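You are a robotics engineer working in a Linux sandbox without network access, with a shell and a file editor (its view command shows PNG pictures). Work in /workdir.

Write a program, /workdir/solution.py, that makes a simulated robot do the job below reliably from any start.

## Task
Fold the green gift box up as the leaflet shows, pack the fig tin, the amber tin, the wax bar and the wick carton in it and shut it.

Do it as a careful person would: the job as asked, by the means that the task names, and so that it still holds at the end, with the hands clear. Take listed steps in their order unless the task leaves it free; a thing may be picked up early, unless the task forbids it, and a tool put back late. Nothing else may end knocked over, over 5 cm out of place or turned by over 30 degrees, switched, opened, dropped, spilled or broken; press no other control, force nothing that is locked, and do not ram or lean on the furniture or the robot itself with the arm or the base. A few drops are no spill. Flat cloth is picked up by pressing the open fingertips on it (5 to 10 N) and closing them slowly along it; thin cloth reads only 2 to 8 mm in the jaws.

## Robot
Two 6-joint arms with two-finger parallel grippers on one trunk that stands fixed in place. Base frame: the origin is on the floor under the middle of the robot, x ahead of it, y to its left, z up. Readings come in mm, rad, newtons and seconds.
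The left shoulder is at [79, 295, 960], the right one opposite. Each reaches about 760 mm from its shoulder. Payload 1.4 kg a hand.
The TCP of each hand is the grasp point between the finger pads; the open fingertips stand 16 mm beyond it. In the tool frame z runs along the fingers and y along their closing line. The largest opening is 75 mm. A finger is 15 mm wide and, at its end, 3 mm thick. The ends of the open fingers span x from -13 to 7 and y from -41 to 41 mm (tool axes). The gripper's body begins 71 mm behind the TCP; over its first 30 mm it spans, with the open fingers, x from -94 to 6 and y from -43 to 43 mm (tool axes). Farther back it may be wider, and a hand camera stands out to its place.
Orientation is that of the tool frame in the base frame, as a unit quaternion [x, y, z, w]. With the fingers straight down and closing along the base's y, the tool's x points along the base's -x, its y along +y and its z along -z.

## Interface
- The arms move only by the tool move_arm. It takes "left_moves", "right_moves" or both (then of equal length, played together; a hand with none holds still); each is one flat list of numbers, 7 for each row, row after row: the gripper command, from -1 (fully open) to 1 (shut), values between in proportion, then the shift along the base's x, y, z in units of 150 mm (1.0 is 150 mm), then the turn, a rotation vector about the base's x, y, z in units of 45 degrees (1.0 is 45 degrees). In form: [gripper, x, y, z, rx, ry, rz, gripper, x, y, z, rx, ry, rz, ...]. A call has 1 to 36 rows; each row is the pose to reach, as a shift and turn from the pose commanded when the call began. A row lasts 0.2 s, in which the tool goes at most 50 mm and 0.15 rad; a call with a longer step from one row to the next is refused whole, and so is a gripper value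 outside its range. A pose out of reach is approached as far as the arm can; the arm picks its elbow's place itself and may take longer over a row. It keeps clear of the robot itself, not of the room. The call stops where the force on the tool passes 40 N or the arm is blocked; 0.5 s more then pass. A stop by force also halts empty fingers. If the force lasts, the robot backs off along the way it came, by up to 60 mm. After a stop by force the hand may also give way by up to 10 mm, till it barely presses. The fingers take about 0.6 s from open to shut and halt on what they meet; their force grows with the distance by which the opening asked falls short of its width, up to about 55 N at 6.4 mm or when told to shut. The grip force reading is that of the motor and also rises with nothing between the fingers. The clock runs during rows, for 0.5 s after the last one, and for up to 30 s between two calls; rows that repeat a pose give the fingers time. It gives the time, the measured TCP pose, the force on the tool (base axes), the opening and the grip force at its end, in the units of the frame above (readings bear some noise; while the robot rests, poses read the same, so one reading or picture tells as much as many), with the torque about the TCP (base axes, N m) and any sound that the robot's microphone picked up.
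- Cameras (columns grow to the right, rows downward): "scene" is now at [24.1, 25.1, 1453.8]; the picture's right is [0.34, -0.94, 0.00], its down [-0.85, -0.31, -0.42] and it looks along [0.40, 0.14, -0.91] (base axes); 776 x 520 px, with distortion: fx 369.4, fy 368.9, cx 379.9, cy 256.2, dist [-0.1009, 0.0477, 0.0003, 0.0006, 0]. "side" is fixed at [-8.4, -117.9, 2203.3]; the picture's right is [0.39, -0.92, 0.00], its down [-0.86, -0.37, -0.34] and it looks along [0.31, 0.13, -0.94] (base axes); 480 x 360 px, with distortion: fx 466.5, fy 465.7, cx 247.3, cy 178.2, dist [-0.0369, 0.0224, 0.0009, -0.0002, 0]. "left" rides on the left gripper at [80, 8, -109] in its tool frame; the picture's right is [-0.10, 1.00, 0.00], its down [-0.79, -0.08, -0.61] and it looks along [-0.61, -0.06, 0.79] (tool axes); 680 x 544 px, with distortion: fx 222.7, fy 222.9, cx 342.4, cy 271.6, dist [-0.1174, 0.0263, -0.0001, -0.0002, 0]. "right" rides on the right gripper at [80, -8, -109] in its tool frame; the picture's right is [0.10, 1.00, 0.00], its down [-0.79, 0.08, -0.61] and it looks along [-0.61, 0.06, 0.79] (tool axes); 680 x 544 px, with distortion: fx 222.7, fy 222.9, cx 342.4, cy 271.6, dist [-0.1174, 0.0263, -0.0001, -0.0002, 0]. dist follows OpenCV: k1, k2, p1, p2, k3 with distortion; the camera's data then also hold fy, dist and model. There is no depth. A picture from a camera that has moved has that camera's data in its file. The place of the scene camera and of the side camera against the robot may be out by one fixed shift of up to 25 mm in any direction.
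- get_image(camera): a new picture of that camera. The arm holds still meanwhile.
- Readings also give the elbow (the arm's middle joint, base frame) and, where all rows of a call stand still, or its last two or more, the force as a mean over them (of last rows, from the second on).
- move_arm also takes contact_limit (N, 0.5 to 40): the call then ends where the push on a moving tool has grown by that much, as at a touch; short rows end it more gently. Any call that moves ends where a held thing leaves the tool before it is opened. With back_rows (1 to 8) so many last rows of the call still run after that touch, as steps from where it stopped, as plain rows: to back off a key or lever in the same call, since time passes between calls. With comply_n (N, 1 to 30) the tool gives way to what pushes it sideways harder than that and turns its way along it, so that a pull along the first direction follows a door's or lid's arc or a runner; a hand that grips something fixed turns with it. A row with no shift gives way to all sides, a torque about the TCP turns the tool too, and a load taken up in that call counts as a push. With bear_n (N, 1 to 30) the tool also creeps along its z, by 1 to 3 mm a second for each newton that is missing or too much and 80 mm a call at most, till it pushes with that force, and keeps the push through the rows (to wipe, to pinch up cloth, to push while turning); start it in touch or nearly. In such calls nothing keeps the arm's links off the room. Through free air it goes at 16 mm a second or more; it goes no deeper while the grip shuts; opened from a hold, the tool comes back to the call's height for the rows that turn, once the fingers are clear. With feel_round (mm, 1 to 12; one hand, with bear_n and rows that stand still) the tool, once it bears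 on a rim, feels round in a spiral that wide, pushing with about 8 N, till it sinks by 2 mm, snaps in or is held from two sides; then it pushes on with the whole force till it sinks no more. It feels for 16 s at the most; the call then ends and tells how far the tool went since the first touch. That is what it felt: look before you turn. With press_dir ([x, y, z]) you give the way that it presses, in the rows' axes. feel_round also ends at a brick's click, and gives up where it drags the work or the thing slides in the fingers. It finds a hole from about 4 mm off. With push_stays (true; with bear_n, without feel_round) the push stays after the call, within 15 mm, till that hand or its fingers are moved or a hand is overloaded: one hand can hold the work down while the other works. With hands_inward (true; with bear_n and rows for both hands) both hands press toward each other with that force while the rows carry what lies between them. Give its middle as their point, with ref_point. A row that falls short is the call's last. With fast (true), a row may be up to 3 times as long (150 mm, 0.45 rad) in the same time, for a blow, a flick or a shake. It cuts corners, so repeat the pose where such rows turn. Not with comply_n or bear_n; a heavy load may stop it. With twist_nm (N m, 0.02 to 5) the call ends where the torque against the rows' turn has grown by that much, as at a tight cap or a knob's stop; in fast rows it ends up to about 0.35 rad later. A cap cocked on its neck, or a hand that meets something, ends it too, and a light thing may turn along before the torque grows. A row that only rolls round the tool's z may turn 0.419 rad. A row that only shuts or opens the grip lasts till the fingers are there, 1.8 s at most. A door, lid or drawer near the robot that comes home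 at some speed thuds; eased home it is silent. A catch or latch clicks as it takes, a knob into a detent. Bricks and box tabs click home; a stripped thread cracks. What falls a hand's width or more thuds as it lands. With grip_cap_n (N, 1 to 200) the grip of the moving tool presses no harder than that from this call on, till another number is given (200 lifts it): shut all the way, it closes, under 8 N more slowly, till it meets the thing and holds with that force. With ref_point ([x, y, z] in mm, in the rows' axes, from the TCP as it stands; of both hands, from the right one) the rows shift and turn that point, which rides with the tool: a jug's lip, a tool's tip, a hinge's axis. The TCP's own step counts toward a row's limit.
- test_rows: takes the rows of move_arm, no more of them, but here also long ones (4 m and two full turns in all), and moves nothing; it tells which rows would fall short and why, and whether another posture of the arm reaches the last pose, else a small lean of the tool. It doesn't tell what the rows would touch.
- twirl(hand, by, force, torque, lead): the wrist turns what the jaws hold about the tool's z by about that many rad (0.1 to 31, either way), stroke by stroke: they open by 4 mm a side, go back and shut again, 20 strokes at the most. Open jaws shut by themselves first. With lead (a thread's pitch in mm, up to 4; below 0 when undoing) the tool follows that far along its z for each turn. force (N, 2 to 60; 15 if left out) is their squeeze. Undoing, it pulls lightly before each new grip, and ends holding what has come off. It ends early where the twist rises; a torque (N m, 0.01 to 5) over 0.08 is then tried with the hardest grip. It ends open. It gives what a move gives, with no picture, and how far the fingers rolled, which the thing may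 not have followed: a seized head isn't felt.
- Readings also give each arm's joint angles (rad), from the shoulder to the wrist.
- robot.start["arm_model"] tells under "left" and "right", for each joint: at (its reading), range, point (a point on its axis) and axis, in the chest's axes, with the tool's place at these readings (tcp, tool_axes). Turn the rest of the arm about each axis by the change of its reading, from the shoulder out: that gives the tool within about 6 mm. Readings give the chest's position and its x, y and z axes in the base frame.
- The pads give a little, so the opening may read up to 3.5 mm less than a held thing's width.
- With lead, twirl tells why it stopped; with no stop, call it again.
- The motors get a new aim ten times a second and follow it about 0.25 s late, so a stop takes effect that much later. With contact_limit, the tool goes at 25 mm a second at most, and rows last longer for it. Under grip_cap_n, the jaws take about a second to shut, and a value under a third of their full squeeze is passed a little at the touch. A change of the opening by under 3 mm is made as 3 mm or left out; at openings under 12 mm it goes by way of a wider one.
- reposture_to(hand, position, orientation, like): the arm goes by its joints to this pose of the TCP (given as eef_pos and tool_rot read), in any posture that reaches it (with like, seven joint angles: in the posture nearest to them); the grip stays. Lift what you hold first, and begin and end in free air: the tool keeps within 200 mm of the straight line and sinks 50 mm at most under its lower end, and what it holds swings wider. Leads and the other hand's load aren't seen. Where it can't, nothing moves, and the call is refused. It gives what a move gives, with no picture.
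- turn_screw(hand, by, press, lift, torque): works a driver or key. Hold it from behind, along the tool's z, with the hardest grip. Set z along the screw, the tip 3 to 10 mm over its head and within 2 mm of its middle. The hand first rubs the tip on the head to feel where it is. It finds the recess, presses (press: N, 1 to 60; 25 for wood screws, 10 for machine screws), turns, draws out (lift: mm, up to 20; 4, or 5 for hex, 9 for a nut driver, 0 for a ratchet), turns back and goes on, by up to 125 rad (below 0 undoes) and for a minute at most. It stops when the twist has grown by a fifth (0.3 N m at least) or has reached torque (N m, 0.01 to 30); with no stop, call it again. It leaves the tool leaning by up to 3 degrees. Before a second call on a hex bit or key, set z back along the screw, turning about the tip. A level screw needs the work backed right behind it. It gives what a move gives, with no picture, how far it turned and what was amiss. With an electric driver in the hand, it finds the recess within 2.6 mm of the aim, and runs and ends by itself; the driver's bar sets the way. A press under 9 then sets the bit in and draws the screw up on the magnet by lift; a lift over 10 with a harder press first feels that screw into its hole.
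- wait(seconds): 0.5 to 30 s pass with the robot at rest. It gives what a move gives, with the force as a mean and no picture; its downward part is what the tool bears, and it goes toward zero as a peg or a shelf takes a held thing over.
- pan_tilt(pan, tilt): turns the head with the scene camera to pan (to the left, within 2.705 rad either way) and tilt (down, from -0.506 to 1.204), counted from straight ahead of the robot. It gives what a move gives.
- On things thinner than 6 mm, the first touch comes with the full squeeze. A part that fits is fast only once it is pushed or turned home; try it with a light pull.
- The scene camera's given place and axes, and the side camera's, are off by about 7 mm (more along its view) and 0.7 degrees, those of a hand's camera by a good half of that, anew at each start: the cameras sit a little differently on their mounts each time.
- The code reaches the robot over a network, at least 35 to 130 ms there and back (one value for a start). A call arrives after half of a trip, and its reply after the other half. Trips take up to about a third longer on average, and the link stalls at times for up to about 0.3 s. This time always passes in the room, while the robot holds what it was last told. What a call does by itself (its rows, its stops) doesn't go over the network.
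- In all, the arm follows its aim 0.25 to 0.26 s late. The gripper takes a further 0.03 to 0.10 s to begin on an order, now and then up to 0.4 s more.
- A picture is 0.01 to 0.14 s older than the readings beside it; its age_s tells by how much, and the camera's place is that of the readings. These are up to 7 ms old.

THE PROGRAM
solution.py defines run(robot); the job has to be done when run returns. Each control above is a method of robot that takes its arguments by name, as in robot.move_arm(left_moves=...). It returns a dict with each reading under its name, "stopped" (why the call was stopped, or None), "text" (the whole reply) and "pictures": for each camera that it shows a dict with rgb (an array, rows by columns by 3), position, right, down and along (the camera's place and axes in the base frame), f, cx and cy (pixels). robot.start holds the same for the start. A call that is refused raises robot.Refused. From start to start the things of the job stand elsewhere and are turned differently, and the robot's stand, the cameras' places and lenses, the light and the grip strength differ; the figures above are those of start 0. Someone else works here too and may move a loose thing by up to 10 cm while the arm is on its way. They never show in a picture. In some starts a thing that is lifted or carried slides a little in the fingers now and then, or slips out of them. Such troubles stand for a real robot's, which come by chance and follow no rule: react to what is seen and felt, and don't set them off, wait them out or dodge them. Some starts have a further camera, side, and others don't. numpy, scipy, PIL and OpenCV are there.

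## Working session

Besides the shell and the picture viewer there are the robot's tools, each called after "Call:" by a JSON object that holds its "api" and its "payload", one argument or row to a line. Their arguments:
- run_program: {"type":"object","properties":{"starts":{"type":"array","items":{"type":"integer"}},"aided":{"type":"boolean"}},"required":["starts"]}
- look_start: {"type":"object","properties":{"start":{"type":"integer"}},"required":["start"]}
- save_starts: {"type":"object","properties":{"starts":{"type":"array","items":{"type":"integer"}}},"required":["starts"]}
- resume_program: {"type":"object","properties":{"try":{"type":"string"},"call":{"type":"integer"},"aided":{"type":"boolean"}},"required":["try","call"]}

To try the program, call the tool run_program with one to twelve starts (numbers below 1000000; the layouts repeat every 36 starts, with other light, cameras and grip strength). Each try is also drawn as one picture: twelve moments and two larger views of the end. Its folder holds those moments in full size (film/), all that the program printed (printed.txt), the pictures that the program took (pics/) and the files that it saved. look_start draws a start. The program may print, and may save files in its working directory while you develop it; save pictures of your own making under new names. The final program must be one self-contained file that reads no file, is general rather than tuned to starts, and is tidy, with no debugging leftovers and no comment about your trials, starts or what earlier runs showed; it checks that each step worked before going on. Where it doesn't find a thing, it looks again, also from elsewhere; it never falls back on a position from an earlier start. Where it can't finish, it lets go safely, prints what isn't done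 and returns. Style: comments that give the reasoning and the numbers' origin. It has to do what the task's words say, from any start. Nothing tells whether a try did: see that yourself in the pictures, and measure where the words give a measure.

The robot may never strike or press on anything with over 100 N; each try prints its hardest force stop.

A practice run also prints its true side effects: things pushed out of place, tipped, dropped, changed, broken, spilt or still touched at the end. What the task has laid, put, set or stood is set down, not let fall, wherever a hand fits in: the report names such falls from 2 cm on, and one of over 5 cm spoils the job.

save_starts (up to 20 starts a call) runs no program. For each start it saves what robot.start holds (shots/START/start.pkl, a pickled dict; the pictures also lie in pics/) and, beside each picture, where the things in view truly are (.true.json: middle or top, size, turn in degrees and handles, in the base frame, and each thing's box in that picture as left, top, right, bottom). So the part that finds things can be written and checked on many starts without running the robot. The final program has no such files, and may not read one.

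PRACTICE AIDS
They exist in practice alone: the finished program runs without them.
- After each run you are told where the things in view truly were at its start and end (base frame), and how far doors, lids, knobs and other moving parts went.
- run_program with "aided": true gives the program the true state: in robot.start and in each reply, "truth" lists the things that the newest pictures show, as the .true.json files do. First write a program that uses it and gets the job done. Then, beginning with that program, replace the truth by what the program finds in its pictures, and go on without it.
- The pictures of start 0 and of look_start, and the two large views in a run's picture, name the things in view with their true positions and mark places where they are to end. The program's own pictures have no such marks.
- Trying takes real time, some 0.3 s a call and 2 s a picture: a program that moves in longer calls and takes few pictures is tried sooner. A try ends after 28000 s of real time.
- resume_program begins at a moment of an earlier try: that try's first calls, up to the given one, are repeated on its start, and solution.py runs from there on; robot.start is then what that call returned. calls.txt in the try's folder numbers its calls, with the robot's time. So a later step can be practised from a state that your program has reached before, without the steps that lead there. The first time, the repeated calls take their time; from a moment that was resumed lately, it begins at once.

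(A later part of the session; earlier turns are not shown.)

```bash
cd /workdir && sed -n 296,316p new/f_steps.py; cat new/d_moves.py | sed -n 1,250p
```

```text
def in_box(rig, name):
    B, origin = rig.box()
    return (np.abs((top_rim(name, rig.goods[name]) - origin) @ B)[:, :2] < (HALF_U + 4, HALF_V + 4)).all()


def overhang(rig, name, hand, view):
    """How far the middle of a held thing lies ahead of the fingertips: it is looked for as if it still lay on the table."""
    (p, R, *_), (Rm, tm) = over(rig, (0, 0), GRIP_HEIGHT, 0, PACK_NOD), rig.mount[hand]
    view.R, view.t = R @ Rm, p + R @ tm - rig.x[BOX][2] * Z
    pose, goodness = locate_good(view, name, lambda place: np.hypot(*place) < 30)
    # A thing that has slid down in the fingers looks as if it lay farther back, so that is not believed.
    return np.clip(pose[0], 2, 9) if goodness > 0.7 else 4


def pack_one(rig, name):
    """Puts a thing in its seat, or first where the hand can take it as the seat needs."""
    hand, (B, origin) = SEATS[name][2], rig.box()
    value, yaw, nod = grips(rig, name, hand, rig.goods[name], [PACK_NOD])[0]
    if value < 0.1:
class Hand:
    """One hand of the rig, with a frame of its own on the box: x ahead of the robot, y outward to the
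    hand's side, z up. So one description of a way serves both hands and all flaps."""

    def __init__(self, rig, name, turn=0, origin=(0, 0), outward=0):
        self.rig, self.name, self.flip = rig, name, np.diag([1.0, outward or SIDE[name], 1])
        self.M = rz(turn) @ self.flip
        self.origin = self.M @ (*origin, 0)

    def at(self, place, attitude, width=None, point=TIP, push=(0, 0, 0)):
        M = self.M
        return self.rig.at(self.origin + M @ place, M @ attitude @ self.flip, width, self.flip @ point, M @ push)

    def go(self, *way, **options):
        self.rig.move({self.name: way}, **options)

    def drive(self, most, *way, **options):
        self.rig.drive(self.name, way, most, **options)

    def height(self):
        return self.rig.where(self.name)[2]

    def look(self, *how):
        return self.rig.look(self.name, *how)

    def grip(self, width):
        """The next move starts with this order to the fingers."""
        p, R, _, wrench = self.rig.aim[self.name]
        self.rig.aim[self.name] = p, R, width, wrench

    def rise(self):
        """Waypoints that take the push off and lead straight up, clear of the card."""
        if self.name in self.rig.parked:
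            return []
        (p, R, *_), true = self.rig.aim[self.name], self.rig.pose(self.name)[0]
        # In free air the hand rests within 10 mm of its aim; farther off, something holds it back.
        p = p if np.linalg.norm(p - true) < 10 else true
        climb = max(0, self.rig.box()[1][2] + self.rig.ceiling() - (p + R @ TIP)[2])
        return [(p, R, None, np.zeros(6)), self.rig.within_reach(self.name, (p + climb * Z, R, None, np.zeros(6)))]

    def park(self):
        self.rig.park(self.name)


def down(force):
    return 0, 0, -force


def ray(degrees):
    """In a crease's frame: the direction of its flap when that is folded by an angle."""
    return rx(degrees) @ Y


def corner(nod, y=0):
    """The part of a fingertip that meets the table when the hand leans forward by nod."""
    return 1.5 + 4.5 * np.clip(nod / 10, -1, 1), y, 16


def near(name, angle, span):
    """Guesses for a look: a fold at angles 10 degrees apart."""
    return [{name: a} for a in np.arange(max(0, angle - span), angle + span + 1, 10)]


# ---------------------------------------------------------------- sides and ears

# A crease springs back to about 55 % of the widest angle that it has had, so each flap is bent well
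# past its place. That takes 2 to 5 N at the flap's edge, which would slide a blank that is not held.

EARS = [f"{side} {end} ear" for side in HANDS for end in ("front", "back")]


def hold(hand, x, y, tilt=20, nod=0):
    """Pins the card to the table with the shut fingers; the hand leans outward to leave room for the other."""
    R, tip = rx(-tilt) @ ry(-nod), corner(nod)
    hand.go(*hand.rise(), hand.at((x, y, 75), R, 0, tip), hand.at((x, y, 14), R, 0, tip))
    hand.go(hand.at((x, y, 0), R, 0, tip), hand.at((x, y, 0), R, 0, tip, down(14)), step=8)


def at_side(rig, side, name, turn):
    """A hand in the frame of a side's crease; it faces the lid, or with a turn of 180 the front."""
    return Hand(rig, name, turn, (0, HALF_V), -SIDE[side] if turn else SIDE[side])


def pry(rig, side, name, turn=0, nod=0):
    """Lifts the edge of a flat side, which is too thin for a finger to get under it. One fingertip pins
    the floor; the other closes on the cut edge and takes it along by friction as the hand rolls up."""
    hand = at_side(rig, side, name, turn)

    def at(y, z, roll, width, finger, push=0):
        return hand.at((0, y, z), rx(roll) @ ry(-nod), width, corner(nod, finger), down(push))

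    rig.park(OTHER[name])
    hand.go(*hand.rise(), at(WALL + 6, 75, -2, 75, 37.5))
    hand.go(at(WALL + 6, 10, -2, 75, 37.5), step=15)
    hand.look()
    # The outer finger comes down 4 mm beyond the edge and closes to 2 mm within it. Under 24 N the soft
    # wrist gives till both fingertips bear, whatever its error of roll.
    y = WALL - 34.3
    hand.go(at(y + 1, 0, -2, 75, 0), at(y + 1, 0, -2, 75, 0, 7),
            *(at(y, 0, -2, w, 0, f) for w, f in ((70, 7), (65, 7), (65, 7), (65, 24))), step=8, rest=0)
    # 12 N on the edge carry it, and neither buckle the card nor push it from under the inner finger.
    hand.grip(0)
    y -= 32.5
    hand.go(*(at(y, 0, roll, 0, -31.5, 24) for roll in (3, 26)), rest=3, grip_cap_n=12)
    hand.grip(75)
    hand.go(at(y, 0, 26, 75, -31.5), at(y, 50, 10, 75, -31.5), grip_cap_n=200)
    rig.unsure(2, 1)
    rig.folds[side + " side"], rig.pried = 10, side
    hand.park()


def sweep(rig, side, name, turn=0, nod=0, pin=0):
    """The hand of that name stands a side up, while the other pins the card at u = pin."""
    hand, holder, fold = at_side(rig, side, name, turn), Hand(rig, OTHER[name], -rig.placed()[2]), side + " side"
    # 38 degrees is as flat as the fingers can lie with the gripper's body clear of the table.
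    R, tip = rx(-38) @ ry(-nod), corner(nod)
    face, end = (tip[0], *FACE[1:]), (tip[0], *END[1:])

    def arc(angle, radius, point, normal=0, radial=0):
        return hand.at(radius * ray(angle), R, 0, point, rx(angle) @ (0, -radial, normal))

    hold(holder, *((pin, -15 * SIDE[side], 0) @ holder.M)[:2], nod=nod)
    hand.go(*hand.rise(), hand.at((0, WALL + 15, 75), R, 0, tip), hand.at((0, WALL + 15, 25), R, 0, tip))
    hand.go(hand.at((0, WALL + 11, 7), R, 0, tip), step=15)
    hand.look({fold: 6})
    start = rig.folds[fold]
    if start < 5:
        rig.pried = None
        raise Blocked(f"the {fold} lies too flat for a finger to get under it")
    # The edge first rides up the finger's slope; from 60 degrees on, the finger's end pushes 10 mm within it.
    if start < 45:
        y = WALL - 2 - 24 * ruler(start)[1]
        hand.go(hand.at((0, WALL + 7, 1), R, 0, tip), hand.at((0, y, 1), R, 0, tip), hand.at((0, y, 1), R, 0, tip, (0, -3, 0)), step=5)
        hand.go(*(arc(a, WALL, face, 4, 2.5) for a in np.arange(start + 3, 56, 8)), step=8)
    else:
        hand.go(arc(25, WALL - 10, end), arc(45, WALL - 10, end), step=10)
    hand.go(*(arc(a, WALL - 10, end, 4) for a in (65, 80, 95, 110)), step=10)
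    hand.drive(12, *(arc(a, WALL - 10, end, 4) for a in (125, 140, 152, 160, 160, 160)), step=10, rest=2)
    hand.go(*(arc(a, WALL - 10, tip) for a in np.linspace(150, 45, 6)), step=15)
    # On the way, the table has bent both ears backward.
    rig.folds.update({fold: 88, side + " front ear": -33, side + " back ear": -33})
    rig.play.update({side + " front ear": 4, side + " back ear": 4})


def side_moves(rig, side, prying=None, sweeping=None):
    # From above, the scene camera cannot tell a flat side from one that is up by 20 degrees.
    if rig.pried != side and rig.folds[side + " side"] < 25:
        pry(rig, side, *prying or [side])
    sweep(rig, side, *sweeping or [side])


def ear_moves(rig, ear):
    """Swings an ear inward to 165 degrees, 42 mm from its crease. The other hand pins the blank at the far end."""
    side, end = ear.split()[0], -1 if "front" in ear else 1
    hand, holder, start = Hand(rig, side), Hand(rig, OTHER[side]), min(rig.folds[ear], 40)

    def arc(angle, off, force=0):
        # The hand rights itself on the way, so as not to meet the top of the side.
        tilt = np.interp(angle, (0, 90, 150), (25, 15, 5))
        R = lean(-70, tilt, -120) if end < 0 else lean(-90, tilt)
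        c, s = ruler(angle)
        normal = np.array([end * s, c, 0])
        return np.array([end * (62.7 + 42 * c), 87 - 42 * s, 22]) + off * normal, R, 0, TIP, -force * normal

    hold(holder, *((92, 10, 15, 10) if end < 0 else (-80, 5, 17)))
    (u, v, z), R = arc(start, 20)[:2]
    hand.go(*hand.rise(), hand.at((u, v, 80), R, 0), hand.at((u, v, z), R), step=20)
    hand.go(*(hand.at(*arc(a, 4, 2.5)) for a in np.linspace(start + 10, 165, 16)), step=10, rest=5)
    hand.go(*(hand.at(*arc(a, 8)) for a in range(165, 49, -20)), step=15)


# ---------------------------------------------------------------- front and back wall

FRONT = ["front wall", "wall top", "inner wall"]
LOCKED = [*FRONT, "left side", "right side", "left front ear", "right front ear"]   # what the tabs hold square


def hold_side(holder, depth, angle, width=None, pitch=0, push=0):
    """A waypoint with the fingers so deep round the right side, with the box pitched up about the lid's far end."""
    p = (WALL - depth) * ray(angle) + (22 - 240, HALF_V, 0)
    return holder.at(ry(pitch) @ p + (240, 0, 0), ry(pitch) @ rx(angle - 90) @ rz(180) @ ry(-43), width, push=down(push))


def fold_over(rig, hand, holder):
    """Stands the front wall up and folds the inner wall over the ears, till the fingers are astride both."""
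    R, length = rx(-38), 100.3

    def arc(angle, radius, point, normal=0, radial=0):
        return hand.at(radius * ray(angle), R, 0, point, rx(angle) @ (0, -radial, normal))

    def over_top(phi, d, tilt, force=0, width=None):
        """The inner finger d along the inner wall, which is phi past upright; the outer one keeps just
        outside the front wall. The narrow wall top takes 80 % of the bend till it lies on the ears."""
        p = CARD / 2 * Z + WALL * ray(91) + 5.9 * ray(90 + min(0.8 * phi, 110)) + d * ray(90 + phi) + 2 * ray(phi)
        span = (np.interp(phi, (0, 60, 100, 125), (25, 14, 6, 1)) - p[1]) / ruler(tilt)[0]
        return hand.at(p, rx(-tilt), width or span, (1.5, -span / 2, 16), -force * ray(min(phi, 90)))

    def brace(angle, radius, tilt, width, force=4):
        """The outer finger on the front wall."""
        return hand.at(radius * ray(angle), rx(-tilt), width, (1.5, width / 2, 16), force * ray(angle + 90))

    hand.go(*hand.rise(), hand.at((0, length + 15, 75), R, 0), hand.at((0, length + 15, 25), R))
    hand.go(hand.at((0, length + 11, 7), R), step=15)
    hand.look()
    # To get a finger under the flat card, the holder lifts the box's front off the table.
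    if rig.folds["front wall"] < 15:
        holder.go(hold_side(holder, 23, 94, pitch=6), step=10)
        hand.go(hand.at((0, length - 20, 4), R), step=8)
        rig.folds.update({fold: max(rig.folds[fold], angle) for fold, angle in zip(FRONT, (12, 5, 5))})
    rig.move({"right": [hold_side(holder, 23, 94), hold_side(holder, 23, 94, push=12)],
              "left": [hand.at((0, length - 26, 5), R, push=(0, -1, -1))]}, step=8)
    rig.unsure(3, 1)
    hand.look(dict.fromkeys(FRONT, 6))
    creased = rig.folds["wall top"] + rig.folds["inner wall"] > 50
    if not creased or rig.folds["front wall"] < 30:
        hand.drive(8, *(hand.at((0, y, 3), R, push=(0, -3, 0)) for y in (62, 52, 42)), step=6)
        hand.go(*(arc(a, 46, FACE, 4, 2) for a in (28, 38, 48, 56)), step=8)
        hand.drive(8, *(arc(a, 38, END, 4) for a in (65, 75, 85, 91, 91)), step=8, rest=2)
        if creased:
            hand.go(*(arc(a, 38, END) for a in (70, 50, 30)), hand.at((0, 74, 5), R), step=10)
    if creased:
        # Card that has been folded before stands as a hook, which fits between the open fingers.
        hand.go(brace(20, 60, 38, 65, 0), brace(25, 32, 38, 65, 0), step=10)
        hand.drive(9, *(brace(a, 32, 38, 65) for a in (45, 60, 75, 86, 91)),
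                   *(brace(91, *how) for how in ((32, 38, 45), (30, 26, 38), (26, 16, 34), (18, 8, 30))), step=5, rest=2)
    else:
        # A push close to the wall top bends that rather than the inner wall, which would else meet the floor too soon.
        hand.go(hand.at((0, 4, 60), rx(-45), 0, push=(0, -3, 0)), step=10)
        hand.drive(14, *(over_top(phi, max(10, 22 - phi / 5), 45, 5 + phi / 25) for phi in range(0, 91, 15)), step=10, rest=2)
        hand.drive(14, *(over_top(phi, 10, 40, 8) for phi in (100, 110, 120)), step=10, rest=2)
        for phi, tilt, force, width in ((130, 40, 11, 20), (140, 35, 9, 17), (148, 30, 7, 13)):
            hand.go(over_top(phi, 10, tilt, force, width), rest=3)
        hand.go(*(over_top(*how, 2) for how in ((135, 16, 30), (135, 28, 24), (142, 38, 16), (150, 40, 6))), step=10, rest=2)


def sink_tabs(rig, hand):
    """Pinches the inner wall upright, so that its tabs stand over their slots, and pushes them in."""
    def astride(tilt, depth, width, push=3, twist=0, nod=6):
        return hand.at((14, CARD / 2, WALL + 1), rz(twist) @ rx(tilt) @ ry(nod), width, (1.5, width / 2, 16 - depth), down(push))

    for tilt, depth, width in ((4, 38, 28), (4, 38, 19), (2, 36, 12.5)):
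        hand.go(astride(tilt, depth, width), step=4, rest=3)
    if rig.opening("left") > 16 or hand.height() > 20:
        raise Blocked("the inner wall does not come down")
    # The fingers cannot be set finely under 12 mm. The rest of the way to the wall's 7.5 mm comes from
    # tilting and twisting them, with no push down, under which the tabs would stick on the floor.
    for tilt, twist in ((6, 0), (9, 0), (9, -5), (9, -9)):
        hand.go(astride(tilt, 35, 12.5, 0, twist), turn=0.02, rest=2)
    # Leaning along the wall by over 20 degrees, the gripper's racks bear on the wall top while the pinch holds.
    for nod, force in ((14, 5), (19, 8), (22, 8), (24, 9), (26, 10)):
```

```bash
cd /workdir && cat new/d_moves.py | sed -n 250,482p
```

```text
    for nod, force in ((14, 5), (19, 8), (22, 8), (24, 9), (26, 10)):
        if "click" not in rig.heard:
            hand.go(astride(9, min(42, 26 + nod), 12.5, force, -3, nod), turn=0.03, rest=2)
    hand.go(astride(6, 42, 12.5), turn=0.06)
    hand.go(astride(2, 42, 20), rest=3)


def front_moves(rig):
    """The left hand folds the front wall and locks it; the right one holds the box by its right side."""
    hand, holder = Hand(rig, "left", 90, (-60, HALF_U)), Hand(rig, "right")

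    def upright():
        # The wall either stands, or has sprung back to about half of its angles.
        hand.look(dict.fromkeys(FRONT, 4), [dict(zip(FRONT, angles)) for angles in ((90, 80, 99), (52, 50, 60), (42, 35, 68))])
        return rig.folds["front wall"] > 80

    holder.go(*holder.rise(), hold_side(holder, -35, rig.folds["right side"], 40))
    holder.look()
    holder.go(hold_side(holder, 23, rig.folds["right side"]), step=15)
    holder.grip(0)
    holder.go(hold_side(holder, 23, rig.folds["right side"]), rest=3)
    # With the side a little past upright, its ear lies low enough for the wall top to pass over it.
    holder.go(hold_side(holder, 23, 94))
    rig.folds["right side"] = 92
    rig.unsure(3, 1)
    if rig.folds["front wall"] > 80:
        hand.go(*hand.rise(), hand.at((80, -3, 75), rx(-5), 45))
    if rig.folds["front wall"] > 80 and upright():
        hand.go(hand.at((80, -3, 35), rx(-5)), hand.at((20, -3, 22), rx(-5)), step=20)
    else:
        fold_over(rig, hand, holder)
    sink_tabs(rig, hand)
    hand.go(hand.at((20, -3, 22), rx(-5), 45), hand.at((80, -3, 35), rx(-5)), hand.at((100, -3, 70), rx(0)), hand.at((115, -3, 70), rz(60), 0))
    rig.folds.update(dict.fromkeys(LOCKED, 90))
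    rig.unsure(2, 1)
    if upright():
        # A push fit takes up to 25 N. The shut fingers press across the wall top, over the far tab.
        hand.go(hand.at((115, -4, 50), rz(60), 0), step=8, rest=3)
        for force in (8, 16, 24, 30):
            hand.go(hand.at((115, -4, 50), rz(60), 0, push=down(force)), rest=3)
        hand.go(hand.at((115, -4, 50), rz(60)), hand.at((115, -4, 90), rz(60)))
        rig.locked = "click" in rig.heard
    hand.park()
    holder.go(hold_side(holder, 23, 90))
    holder.grip(40)
    holder.go(hold_side(holder, 23, 90), hold_side(holder, 23, 90), hold_side(holder, -35, 90), step=15)


def clamp(rig):
    """The left hand takes the finished front wall, which is stiff enough to hold the box by, and
    slides the box to its stand."""
    holder = Hand(rig, "left", 90, (0, HALF_U))
    if not rig.clamped:
        holder.go(*holder.rise(), holder.at((0, -3, 80), rx(0), 36))
        holder.look()
        holder.go(holder.at((0, -3, 22), rx(0)), step=15)
        holder.grip(0)
        holder.go(holder.at((0, -3, 22), rx(0)), rest=3)
        rig.clamped = True
    if not rig.at_stand(6, 2):
        way = []
        for pose in np.linspace(rig.placed(), rig.stand, 5)[1:]:
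            rig.place(pose)
            way.append(holder.at((0, -3, 22), rx(0)))
        holder.go(*way, step=15, turn=0.08, rest=3)
        rig.unsure(3, 2)
        rig.look("scene")
    return holder


def unclamp(rig, park=True):
    if rig.clamped:
        holder, rig.clamped = Hand(rig, "left", 90, (0, HALF_U)), False
        holder.grip(24)
        holder.go(holder.at((0, -3, 22), rx(0)), rest=3)
        holder.go(holder.at((0, -3, 58), rx(0)), holder.at((0, 40, 80), rx(-15)), step=20)
        if park:
            holder.park()
        rig.unsure(2, 1)


def back_moves(rig):
    """Raises the back wall, with the lid on it, against the back ears. It sinks back to some 30 degrees
    under the lid's weight, which leaves the box open and the lid's flaps in free air."""
    holder, hand = clamp(rig), Hand(rig, "right", 90, (0, HALF_U))
    R, length = rx(-42), 211.8

    def arc(angle, radius, point, normal=0):
        return hand.at(radius * ray(angle), R, 0, point, normal * ray(angle + 90))

    def pitch(angle, push=0):
        return holder.at(rx(-angle) @ (0, -3, 22), rx(-angle), push=down(push))

    hand.go(*hand.rise(), hand.at((0, length + 20, 75), R, 0), hand.at((0, length + 15, 12), R))
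    hand.look()
    # The holder rocks the box on its front edge, so that the flap's end lifts and a finger gets under it.
    holder.go(pitch(8), rest=3)
    hand.go(hand.at((0, length - 14, 5), R), step=8)
    holder.go(pitch(0), pitch(0, 6))
    hand.go(*(arc(a, r, FACE) for a, r in ((8, 210), (16, 211), (24, 212), (32, 212), (40, 212), (48, 212))), step=15)
    hand.go(*(arc(a, 202, END, 1) for a in (56, 64, 72, 80, 88, 93)), step=15, rest=3)
    hand.go(*(arc(a, r, TIP) for a, r in ((80, 202), (70, 202), (60, 202), (45, 205), (42, 245))), step=20)
    rig.folds["back wall"] = 32


# ---------------------------------------------------------------- wings, flap and lid

# For each flap of the lid: where its crease is taken and how that lies, in the frame of the lid's
# crease; the box's turn and the hand's nod at which the right arm reaches it.
WINGS = "left wing", "right wing"
LID_FOLDS = {"left wing": ((82.1, 78, 0), -90, -122, 44), "right wing": ((-82.1, 78, 0), 90, -48, -25), "flap": ((-10, 123.2, 0), 0, -88, 20)}


def on_lid(rig, name, up, place, attitude, width, point, push=(0, 0, 0)):
    """A waypoint in the frame of a crease on the lid; up is 1 with the lid as it rests, 0 with it pressed flat."""
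    crease, turn = LID_FOLDS[name][:2]
    wall = up * rig.folds["back wall"]
    L = rx(wall + up * rig.folds["lid"])
    C = L @ rz(turn)
    return Hand(rig, "right", 90, (0, HALF_U)).at(CARD / 2 * Z + WALL * ray(wall) + L @ crease + C @ place, C @ attitude, width, point, C @ push)


def bend_moves(rig, name):
    """Pinches a flap of the lid and turns it about its crease as far as the wrist goes, which leaves some
    60 degrees. The front flap gets no more: its spring against the inner wall keeps the lid shut."""
    hand, nod = Hand(rig, "right"), LID_FOLDS[name][3]
    peak, low = (108, 0.4) if name == "flap" else (115, 1)

    def at(place, roll, width, up=1.0):
        return on_lid(rig, name, up, place, rx(roll - 90) @ ry(-nod), width, corner(nod))

    def pinch(angle):
        return at(17 * ray(angle), angle, 0, np.interp(angle, (40, peak), (1, low)))

    clamp(rig)
    hand.go(*hand.rise(), at((0, 58, 12), 40, 40))
    hand.look()
    hand.go(at((0, 17, 0), 40, 40), step=20)
    hand.grip(0)
    hand.go(pinch(40), rest=3)
    hand.go(*(pinch(angle) for angle in (65, 85, peak)), rest=3)
    hand.go(pinch(85), pinch(60))
    hand.grip(30)
    hand.go(pinch(60), pinch(60), at(65 * ray(60), 60, 30))
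    hand.look({"back wall": 6, name: 6}, near(name, 40, 40))


def flatten_moves(rig, name):
    """Creases a wing right over, so that it stands square and passes inside the box's side. One finger
    presses the lid on the table, 47 mm within the crease, and the other closes over the wing."""
    hand, (nod, flip) = Hand(rig, "right"), (0, 1) if name == "left wing" else (-20, -1)

    def squeeze(y, z, push=18, up=0.0, lift=0, inward=0):
        """The outer fingertip is at y and z from the crease."""
        w = np.hypot(y + 47, z)
        R = rx(np.degrees(np.arctan2(z, y + 47))) @ ry(-nod) @ rz(90 - 90 * flip)
        return on_lid(rig, name, up, (0, -47, lift), R, w, corner(flip * nod, -flip * w / 2), (0, -inward, -push))

    hand.go(*hand.rise(), squeeze(28, 0, 0, 0.5, 90))
    hand.look({name: 5})
    hand.go(*(squeeze(28, 0, 0, up) for up in (1, 0.5, 0.1)), step=15)
    hand.go(squeeze(28, 2, 0), squeeze(28, 2), step=6)
    for y, z, force in ((17, 10, 0), (8, 22, 2), (-4, 27, 4), (-17, 22, 5), (-23, 13, 5), (-23, 3, 3), (-23, -2, 2)):
        hand.go(squeeze(y, z, inward=force), step=5, turn=0.07)
    hand.go(squeeze(-22, 13), squeeze(-15, 22), squeeze(-2, 27), squeeze(10, 15), squeeze(10, 0, 0, 0.3, 10), squeeze(10, 0, 0, 0.5, 70), step=15)
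    rig.unsure(3, 2)
    hand.look({"back wall": 10, name: 6}, near(name, 80, 30))


def shut_moves(rig):
    """The right hand raises the back wall and rolls the lid over; the left one tucks the flap in."""
    hand, other = (Hand(rig, name, 90, (0, HALF_U), -1) for name in ("right", "left"))
    hinge, heel, span = (-10, 0, WALL + CARD / 2), (-10, 0.8, 38), 66

    def lift(angle, radius, depth, force=0.0):
        return hand.at((-10, 0, 0) + radius * ray(angle), rx(-42) @ ry(-10), 0, (1.5, 0, 16 - depth), force * ray(angle + 90))

    def push(angle, radius=59, width=span, force=1.0):
        """The upper finger on the lid, at an angle from flat open; the lower one comes to back the wall."""
        return hand.at(hinge + radius * ray(angle) + 0.8 * ray(angle - 90), rx(-40) @ ry(-10), width, corner(10, -width / 2), force * ray(angle + 90))

    def rock(tilt, forward, force):
        """The hand rocks about its lower finger, which keeps the back wall on the ears."""
        return hand.at(heel + span * ray(180 - tilt), rx(-tilt) @ ry(-10), span, corner(10, -span / 2), (0, -forward, -force))

    def finger(y, z, force=0):
        return other.at((0, y, z), rx(55), 0, push=(0, force, 0))

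    def tuck(lid, flap, depth, force=0):
        """The left fingertip on the flap, but 10 mm over the front wall at the least."""
        _, y, z = hinge + 123.2 * ray(lid) + depth * ray(lid + flap) + 0.8 * ray(lid + flap - 90)
        return finger(y, max(z, 59), force)

    rest = rig.folds["back wall"]
    clamp(rig)
    hand.go(*hand.rise(), hand.at((0, 240, 130), rx(-42) @ ry(-10), 0))
    hand.look()
    hand.go(lift(rest - 6, 200, 14), lift(rest - 6, 172, 14))
    hand.go(*(lift(a, 172, 14) for a in np.arange(min(rest, 49), 50, 8)), step=15)
    hand.go(*(lift(a, 150, 0, 0.5) for a in (58, 66, 74, 82, 88)), step=15, rest=2)
    rig.folds["back wall"] = 80
    # The left hand makes way for the lid, and from outside keeps the box from sliding.
    unclamp(rig, False)
    other.go(finger(-165, 62))
    other.look({"back wall": 8, "lid": 6})
    other.go(finger(-150, 46), finger(-133, 36), step=10)
    hand.go(push(92, 95, 0), push(96, 80, 33), push(100), step=8, rest=2)
    for angles in ((110, 120), (130, 138), (144, 149)):
        hand.go(*map(push, angles), step=6, rest=2)
    # At 150 degrees the flap's end is still over the front wall. Bent to 112, it points inside that wall.
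    rig.folds.update({"back wall": 89, "lid": 61})
    other.go(finger(-170, 62), finger(-172, 115), tuck(150, 20, 40))
    other.look({"back wall": 2, "lid": 6, "flap": 6})
    lid = np.clip(rig.folds["back wall"] + rig.folds["lid"], 144, 157) + 2
    for flap, force in ((50, 0), (70, 1), (90, 3), (112, 4)):
        rig.move({"left": [tuck(lid, flap, 29, force)], "right": [rock(40, 0.7 * force, 1)]}, step=6, rest=2)
    for share in (0.25, 0.5, 0.75, 1):
        rig.move({"left": [tuck(lid + share * (167 - lid), 112 - 4 * share, 29, 4)], "right": [rock(40 - 18 * share, 2, 2)]}, step=4, rest=2)
    rig.move({"left": [finger(-128, 66), finger(-165, 90)], "right": [rock(22, 0, 2)]}, step=8)
    for tilt, force in ((16, 3), (10, 4), (9, 8)):
        hand.go(rock(tilt, 1, force), step=4, rest=3)
    hand.go(rock(10, 0, 0), hand.at((-10, 10, 60), rx(-15) @ ry(-10), span, corner(10, span / 2)), step=8)
    rig.folds.update(dict.fromkeys(FOLDS, 90))


def press_moves(rig):
    """Presses a lid home that stands a little open, near its front edge."""
    hand = Hand(rig, "left", 90, (0, HALF_U))
    hand.go(*hand.rise(), hand.at((0, -25, 90), rx(0), 0))
    hand.go(hand.at((0, -25, WALL - 2), rx(0)), hand.at((0, -25, WALL - 2), rx(0), push=down(5)), step=5, rest=3)
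    hand.go(hand.at((0, -25, 90), rx(0)), step=15)
```

```bash
cd /workdir && cat new/c_rig.py
```

```text
# ---------------------------------------------------------------- the robot

# Measured on the arms: how far each joint trails its command (rad), and its stiffness (N m/rad).
FRICTION = np.array([0.005, 0.012, 0.008, 0.007, 0.006, 0.007])
STIFFNESS = np.array([80, 80, 80, 20, 20, 10.0])

# One Kalman filter holds all that the readings do not tell: each arm's fixed joint errors, a
# smaller part of them that only holds near the posture of the last look, the scene camera's error
# (mm, rad) and the box's pose (mm, rad).
FIXED = {"left": slice(0, 6), "right": slice(6, 12)}
LOCAL = {"left": slice(12, 18), "right": slice(18, 24)}
SCENE, BOX = slice(24, 30), slice(30, 36)
FIXED_SD = np.radians([1, 1, 1, 2.5, 2.5, 2.5])
LOCAL_SD = np.radians([0.15, 0.15, 0.2, 0.3, 0.3, 0.3])
SCENE_SD = np.repeat([15, np.radians(1)], 3)
VIEW_SD = np.repeat([0.4, np.radians(0.15)], 3)


def slid(shift, turn):
    """The filter's added doubt once the box may have slid by about so many mm and degrees."""
    return np.diag(np.r_[np.zeros(BOX.start), shift, shift, 0, 0, 0, np.radians(turn)] ** 2)


def between(a, b, f):
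    """The pose that lies the fraction f of the way from a to b, with whatever numbers follow it."""
    return (a[0] + f * (b[0] - a[0]), turned(f * turn_of(b[1] @ a[1].T)) @ a[1],
            *(u + f * (v - u) for u, v in zip(a[2:], b[2:])))


class Blocked(Exception):
    """A move that ended early, or a look that does not show what it should: the step has to begin anew."""


class Rig:
    """Moves the hands to true poses, given in the box's frame, and keeps track of the box."""

    def __init__(self, robot):
        self.robot = robot
        self.x = np.zeros(36)
        self.P = np.diag(np.r_[FIXED_SD, FIXED_SD, LOCAL_SD, LOCAL_SD, SCENE_SD, np.zeros(6)] ** 2)
        # The folds' angles, and by how much those that are free may change between two looks.
        self.folds, self.play = dict.fromkeys(FOLDS, 0.0), {}
        # Hands that are out of the way, hands whose command is in doubt, and postures that the robot would not take.
        self.parked, self.adrift, self.barred = set(), set(), {hand: [] for hand in HANDS}
        self.clamped, self.locked, self.goods, self.heard = False, False, {}, ""
        self.table = self.leaflet = self.stand = self.load = self.pried = self.first = self.stands = self.zones = None
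        self.read(robot.start)
        self.looked_at = dict(self.q)
        # For each hand: the pose last commanded, the true waypoint meant by it, the joints' lead, its camera's mount.
        self.sent, self.aim, self.slack, self.mount = {}, {}, {}, {}
        for hand in HANDS:
            self.settle(hand, 75)

    def call(self, control, **arguments):
        try:
            self.read(getattr(self.robot, control)(**arguments))
        except self.robot.Refused as why:
            raise Blocked(str(why))

    def read(self, reply):
        self.reply = reply
        self.heard += str(reply.get("heard", ""))
        self.q = {hand: np.delete(np.array(reply[hand + "_joint angles"]), 2) for hand in HANDS}

    def reading(self, hand):
        return np.array(self.reply[hand + "_eef_pos"]), Rotation.from_quat(self.reply[hand + "_tool_rot"]).as_matrix()

    def opening(self, hand):
        return self.reply[hand + "_grip_width"]

    def settle(self, hand, width):
        """Takes the hand's measured pose as the commanded one, as the robot does after a stop."""
        self.sent[hand] = self.reading(hand)
        self.aim[hand] = (*self.pose(hand), width, np.zeros(6))
        self.slack[hand] = np.zeros(6)
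        self.adrift.discard(hand)

    # ---- what is known

    def nearness(self, hand, q):
        return np.exp(-np.sum((q - self.looked_at[hand]) ** 2) / 1.5)

    def error(self, hand, q, x):
        return x[FIXED[hand]] + self.nearness(hand, q) * x[LOCAL[hand]]

    def pose(self, hand, x=None):
        """The true pose of a TCP in the base frame."""
        return forward(hand, self.q[hand] + self.error(hand, self.q[hand], self.x if x is None else x))

    def box(self, x=None):
        b = (self.x if x is None else x)[BOX]
        return turned([b[3], b[4], 0]) @ turned(b[5] * Z), b[:3] + TABLE * Z

    def where(self, hand, point=TIP):
        """A point of the tool in the box's frame."""
        (p, R), (B, origin) = self.pose(hand), self.box()
        return (p + R @ point - origin) @ B

    def placed(self):
        """The box's x, y and yaw."""
        return np.array([*self.x[BOX][:2], np.degrees(self.x[BOX][5])])

    def place(self, pose):
        self.x[BOX][[0, 1, 5]] = *pose[:2], np.radians(pose[2])

    def at_stand(self, shift, turn):
        off = self.placed() - self.stand
        return np.hypot(*off[:2]) < shift and abs(off[2]) < turn

    def rims(self):
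        """Points some 12 mm apart on all rims of the card, in the base frame."""
        B, origin = self.box()
        return rim_points(frames(self.folds), RIM_POINT[::3], RIM_PANEL[::3]) @ B.T + origin

    def ceiling(self):
        """A height over the table at which fingertips pass over all of the card."""
        return max(75, self.rims()[:, 2].max() - TABLE + 25)

    def unsure(self, shift, turn):
        self.P = self.P + slid(shift, turn)

    def camera(self, name, view, x=None):
        """The true axes and place of a camera in the base frame."""
        x = self.x if x is None else x
        if name == "scene":
            return turned(x[SCENE][3:]) @ view.given[0], view.given[1] + x[SCENE][:3]
        (p, R), (Rm, tm) = self.pose(name, x), self.mount[name]
        return R @ Rm, p + R @ tm

    def picture(self, name):
        view = View(self.robot.get_image(camera=name)["pictures"][name])
        view.given = view.R, view.t
        if name in HANDS:
            # The hand and its load hide a part of the picture.
            view.R, view.t = self.mount[name]
            for solid in (RACKS, *((FINGER + self.opening(name) / 2 * Y) * (1, side, 1) for side in (-1, 1))):
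                view.cover(solid)
            if self.load and self.load[1] == name:
                view.cover(in_hand(self.load[0], self.load[3], 1.15))
        return view

    def over_table(self, name, view=None):
        """A view with its true pose, counted so that the table top is at its nominal height."""
        view = view or self.picture(name)
        view.R, t = self.camera(name, view)
        view.t = t - self.x[BOX][2] * Z
        return view

    def look(self, name, loose=None, guesses=({},), view=None):
        """Measures the box in a picture, with the folds that have play or are given as loose (by their
        standard deviation). Each guess is a set of angles to start from. Returns the fit."""
        view, loose = view or self.picture(name), {**self.play, **(loose or {})}
        errors = {hand: self.error(hand, self.q[hand], self.x) for hand in HANDS}
        if name in HANDS:
            keep, part = self.nearness(name, self.q[name]), LOCAL[name]
            self.x[part] *= keep
            self.P[part] *= keep
            self.P[:, part] *= keep
            self.P[part, part] += np.diag((1 - keep ** 2) * LOCAL_SD ** 2)
            self.looked_at[name] = self.q[name]

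        def relative(x):
            (R, t), (B, origin) = self.camera(name, view, x), self.box(x)
            return B.T @ R, (t - origin) @ B

        def change(x):
            R, t = relative(x)
            return np.r_[t - t0, turn_of(R @ R0.T)]

        view.R, view.t = R0, t0 = relative(self.x)
        H = np.stack([change(self.x + 1e-4 * e) / 1e-4 for e in np.eye(len(self.x))], 1)

        def search(P, loose, seeds):
            doubt = H @ P @ H.T + np.diag(VIEW_SD ** 2)
            return P, doubt, best_fit(fit_blank(view, doubt, {**self.folds, **guess}, loose, seed) for guess in guesses for seed in seeds)

        found = search(self.P, loose, [0])
        if found[2] is None:
            return None
        # A right fit finds 70 to 100 % of the rims that are in the open, a wrong one mostly under 60 %.
        # Where few are found, the box may have slid, and is searched farther round.
        if found[2].fits.mean() < 0.75:
            wider = search(self.P + slid(10, 4), {fold: max(sd, 6) for fold, sd in loose.items()}, range(2 + 16 // len(guesses)))
            if wider[2] and wider[2].fits.mean() > max(found[2].fits.mean(), 0.55) + 0.08:
                found = wider
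        if found[2].fits.mean() < 0.58:
            raise Blocked("the box is not as expected")
        self.P, doubt, fit = found
        correction, left_over, folds, _ = fit
        gain = self.P @ H.T @ np.linalg.inv(doubt)
        x0 = self.x
        for _ in range(3):
            self.x = self.x + gain @ (correction - change(self.x) + H @ (self.x - x0)) - (self.x - x0)
        self.P = self.P - gain @ (doubt - left_over) @ gain.T
        self.P = (self.P + self.P.T) / 2
        self.folds = folds
        # The hands have not moved, so their aims shift with what is now known of the arms.
        for hand, (p, R, *rest) in self.aim.items():
            q = inverse(hand, p, R) + self.error(hand, self.q[hand], self.x) - errors[hand]
            self.aim[hand] = (*forward(hand, q), *rest)
        return fit

    # ---- moving

    def at(self, place, attitude, width=None, point=TIP, push=(0, 0, 0)):
        """A waypoint: a point of the tool at a place in the box's frame, pushing there with a force."""
        B, origin = self.box()
        R, force = B @ attitude @ DOWN, B @ push
        return origin + B @ place - R @ point, R, width, np.r_[force, np.cross(R @ point, force) / 1000]

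    def within_reach(self, hand, waypoint):
        """A waypoint in free air, shifted toward the shoulder or away from it if the arm needs that."""
        p, R, *rest = waypoint
        inward = (SHOULDER * (1, -SIDE[hand], 1) - p) * (1, 1, 0)
        for shift in (0, 15, -15, 30, -30, 50, -50, 80, -80, 120, 160):
            place = p + shift * inward / np.linalg.norm(inward)
            q = self.joints(hand, place, R)
            if leeway(q) > 0.03 and room(hand, q) > 0:
                return place, R, *rest
        return waypoint

    def sample(self, ways, step, turn):
        """Cuts the hands' ways into rows that keep in time with each other."""
        rows, last = {hand: [] for hand in ways}, {hand: self.aim[hand] for hand in ways}
        for k in range(max(map(len, ways.values()))):
            legs, n = {}, 1
            for hand, way in ways.items():
                a, (p, R, width, wrench) = last[hand], way[min(k, len(way) - 1)]
                last[hand] = b = p, R, a[2] if width is None else width, wrench
                r, qa, qb = turn_of(R @ a[1].T), inverse(hand, *a[:2]), inverse(hand, p, R)
                # A wide roll goes the way round that the wrist can take, which may be the longer one.
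                roll = 0 if qa is None or qb is None else abs(qb[5] - qa[5])
                legs[hand] = a, b, (qa, qb) if roll > 1.5 else None
                n = max(n, np.linalg.norm(p - a[0]) / step,
                        max(np.linalg.norm(r), roll * (roll > 1.5)) / turn + np.linalg.norm((wrench - a[3])[:3]) / 8)
            for hand, (a, b, q) in legs.items():
                for f in np.linspace(0, 1, int(np.ceil(n - 1e-6)) + 1)[1:]:
                    p, R, *rest = between(a, b, f)
                    rows[hand].append((p, forward(hand, q[0] + f * (q[1] - q[0]))[1] if q else R, *rest))
        return rows

    def joints(self, hand, p, R, width=None, wrench=np.zeros(6)):
        """The joint angles to ask for so that the soft arm gets to a waypoint and pushes as that says;
        None where it is too short."""
        q = inverse(hand, p, R)
        if q is None:
            return None
        if wrench.any():
            _, _, points, axes = chain(hand, q)
            q = q + (np.cross(axes, (p - points) / 1000) @ wrench[:3] + axes @ wrench[3:]) / STIFFNESS
        return q - self.error(hand, q, self.x)

    def commands(self, hand, rows):
        """The poses and grips to command for rows; each joint is led by what it trails its command by."""
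        joints, out = [self.joints(hand, *row) for row in (self.aim[hand], *rows)], []
        if any(q is None for q in joints):
            raise Blocked(f"the {hand} arm is too short")
        for before, q, row in zip(joints, joints[1:], rows):
            self.slack[hand] = np.clip(self.slack[hand] + 3 * (q - before), -FRICTION, FRICTION)
            out.append((*forward(hand, q + self.slack[hand]), 1 - row[2] / 37.5))
        return out

    def move(self, ways, step=35, turn=0.12, rest=1, carrying=False, **options):
        """Leads each hand through its waypoints, by at most step mm and turn rad a row."""
        self.parked -= set(ways)
        aims = {hand: r + r[-1:] * rest for hand, r in self.sample(ways, step, turn).items()}
        commands = {hand: self.commands(hand, r) for hand, r in aims.items()}
        done, count = 0, len(next(iter(aims.values())))
        while done < count:
            rows, last = [], {hand: (*self.sent[hand], commands[hand][done][2]) for hand in aims}
            for k in range(done, count):
                now = {hand: c[k] for hand, c in commands.items()}
                # The robot takes 50 mm and 0.15 rad a row at the most, and 36 rows a call.
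                n = 1 + int(max(max(np.linalg.norm(now[hand][0] - last[hand][0]) / 49,
                                    np.linalg.norm(turn_of(now[hand][1] @ last[hand][1].T)) / 0.147) for hand in aims))
                if len(rows) + n > 36:
                    break
                rows += [(k, {hand: between(last[hand], now[hand], (i + 1) / n) for hand in aims}) for i in range(n)]
                last = now
            self.call("move_arm", **options, **{hand + "_moves": [
                float(v) for p, R, grip in (row[hand] for _, row in rows)
                for v in (np.clip(grip, -1, 1), *(p - self.sent[hand][0]) / 150, *turn_of(R @ self.sent[hand][1].T) / (np.pi / 4))]
                for hand in aims})
            options.pop("grip_cap_n", None)
            stop = self.reply["stopped"]
            short = re.search(r"(left|right) hand out of reach.*?\(row (\d+): ([^;]*); short by ([\d.]+) mm and ([\d.]+)", self.reply["text"])
            if short and not stop:
                self.fall_short(short[1], rows[:int(short[2])], aims, float(short[4]), float(short[5]), "other arm" not in short[3])
                raise Blocked(f"the {short[1]} hand falls short: {short[3]}")
            row = re.search(r"in row (\d+)", stop or "")
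            k = rows[min(int(row[1]), len(rows)) - 1 if row else -1][0]
            for hand in aims:
                self.aim[hand], self.sent[hand] = aims[hand][k], last[hand][:2]
            if not stop:
                done = k + 1
            elif carrying or "left the tool" not in stop:
                for hand in HANDS:
                    self.settle(hand, self.aim[hand][2])
                raise Blocked(stop)
            else:
                # Card that gives way between the fingers is also reported as a thing that has left them.
                # Any stop takes the push off both hands, so the other one gets its command anew.
                for hand in HANDS:
                    aims.setdefault(hand, [self.aim[hand]] * count)
                    commands.setdefault(hand, [(*self.sent[hand], 1 - self.aim[hand][2] / 37.5)] * count)
                    self.sent[hand] = self.reading(hand)
                done = max(k, done + 1) if done < count - 1 else done

    def fall_short(self, hand, rows, aims, mm, rad, for_good):
        """Notes a call that ended with a hand so far short of the last of these rows. Its command is then
        known only roughly, till it next parks."""
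        k, asked = rows[-1]
        before = rows[-2][1][hand] if len(rows) > 1 else self.sent[hand]
        step = max(np.linalg.norm(asked[hand][0] - before[0]), 1), max(np.linalg.norm(turn_of(asked[hand][1] @ before[1].T)), 0.01)
        for name in aims:
            self.aim[name], self.sent[name] = aims[name][k], asked[name][:2]
        self.sent[hand] = (between(self.sent[hand], before, min(1, mm / step[0]))[0], between(self.sent[hand], before, min(1, rad / step[1]))[1])
        self.adrift.add(hand)
        if for_good:
            self.barred[hand].append(self.joints(hand, *self.aim[hand]))

    def drive(self, hand, way, most, **options):
        """Leads a hand through waypoints against a load. Their push is only a first guess: after each
        one it is scaled by what makes up for the soft arm's lag, to so many N at the most."""
        scale = 1
        for p, R, width, wrench in way:
            force = np.linalg.norm(wrench[:3])
            scale = min(scale, most / force)
            self.move({hand: [(p, R, width, scale * wrench)]}, **options)
            (at, axes), along = self.pose(hand), wrench[:3] / force
            lag = (p + R @ TIP - at - axes @ TIP) @ along
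            _, _, points, axes = chain(hand, self.q[hand])
            give = ((np.cross(axes, at - points) @ along) ** 2 / STIFFNESS).sum() / 1000
            scale = max(0, scale + 0.8 * lag / give / force)

    def jump(self, hand, waypoint):
        """Goes through free air by the joints; this also makes the commanded pose exactly known."""
        p, R = forward(hand, self.joints(hand, *waypoint[:2]))
        self.call("reposture_to", hand=hand, position=p.tolist(), orientation=Rotation.from_matrix(R).as_quat().tolist())
        self.settle(hand, self.aim[hand][2])
        self.sent[hand], self.aim[hand] = (p, R), (*waypoint[:2], *self.aim[hand][2:])
        self.parked.discard(hand)

    def park(self, hand):
        """Takes a hand up and aside, leaning away from the box so that the scene camera sees all of it."""
        if hand not in self.parked:
            rest = np.array([360, SIDE[hand] * 230, TABLE + self.ceiling() + 55]), rx(-20 * SIDE[hand]) @ DOWN
            self.move({hand: [*Hand(self, hand).rise(), (*rest, None, np.zeros(6))]})
            if hand in self.adrift:
                self.jump(hand, rest)
            self.parked.add(hand)

    def stand_back(self):
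        """Takes both arms out of the scene camera's view of the table."""
        for hand in HANDS:
            if self.pose(hand)[0][2] < 940:
                self.park(hand)
            self.jump(hand, (np.array([260, SIDE[hand] * 370, 1000]), DOWN))
            self.parked.add(hand)
```

```bash
cd /workdir && grep -nE "^(TRY|BLOCKED|sight|END|FINAL|=>)" runs/122_start73/log.txt | cut -c1-170 | tail -90
```

```text
26:TRY fold the right side 0 call 22
53:TRY put the fig tin aside 0 call 47
66:TRY put the amber tin aside 0 call 58
79:TRY fold the left side 0 call 69
124:TRY fold the left front ear 0 call 111
134:TRY fold the left back ear 0 call 119
152:TRY fold the right front ear 0 call 135
170:TRY fold the right back ear 0 call 151
189:TRY turn the box 0 call 167
199:TRY fold and lock the front wall 0 call 175
270:TRY fold the back wall 0 call 241
289:TRY fold the left wing 0 call 257
303:TRY fold the right wing 0 call 269
317:TRY fold the flap 0 call 281
331:TRY put the amber tin aside 0 call 293
342:BLOCKED the right arm is too short
352:TRY put the amber tin aside 1 call 309
360:BLOCKED the right arm is too short
370:TRY put the amber tin aside 2 call 322
378:BLOCKED the right arm is too short
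388:TRY put the amber tin aside 3 call 335
396:BLOCKED the right arm is too short
406:TRY put the amber tin aside 4 call 348
414:BLOCKED the right arm is too short
424:TRY put the amber tin aside 5 call 361
432:BLOCKED the right arm is too short
442:TRY crease the left wing 0 call 374
466:TRY crease the right wing 0 call 396
486:BLOCKED stopped in row 3 (right hand): the force on the tool passed its limit at 40 N (the readings are from after the stop); the commanded pose is now the measured o
494:TRY slide the box into reach 0 call 417
505:TRY pack the fig tin 0 call 426
519:TRY pack the amber tin 0 call 438
535:TRY pack the amber tin 1 call 452
549:TRY pack the wax bar 0 call 464
561:BLOCKED the left arm is too short
578:TRY pack the wick carton 0 call 477
595:TRY shut the lid 0 call 491
645:END OK
646:FINAL rw=-15 rbe=90 l=89 f=92 bw=90 rs=92 lw=96 lbe=92 rfe=90 ls=89 fw=89 wt=86 iw=93 lfe=90 [-21 -42 11] [34 -42 11] [-283 301 8] [1 5 10] calls 530 1683s
```

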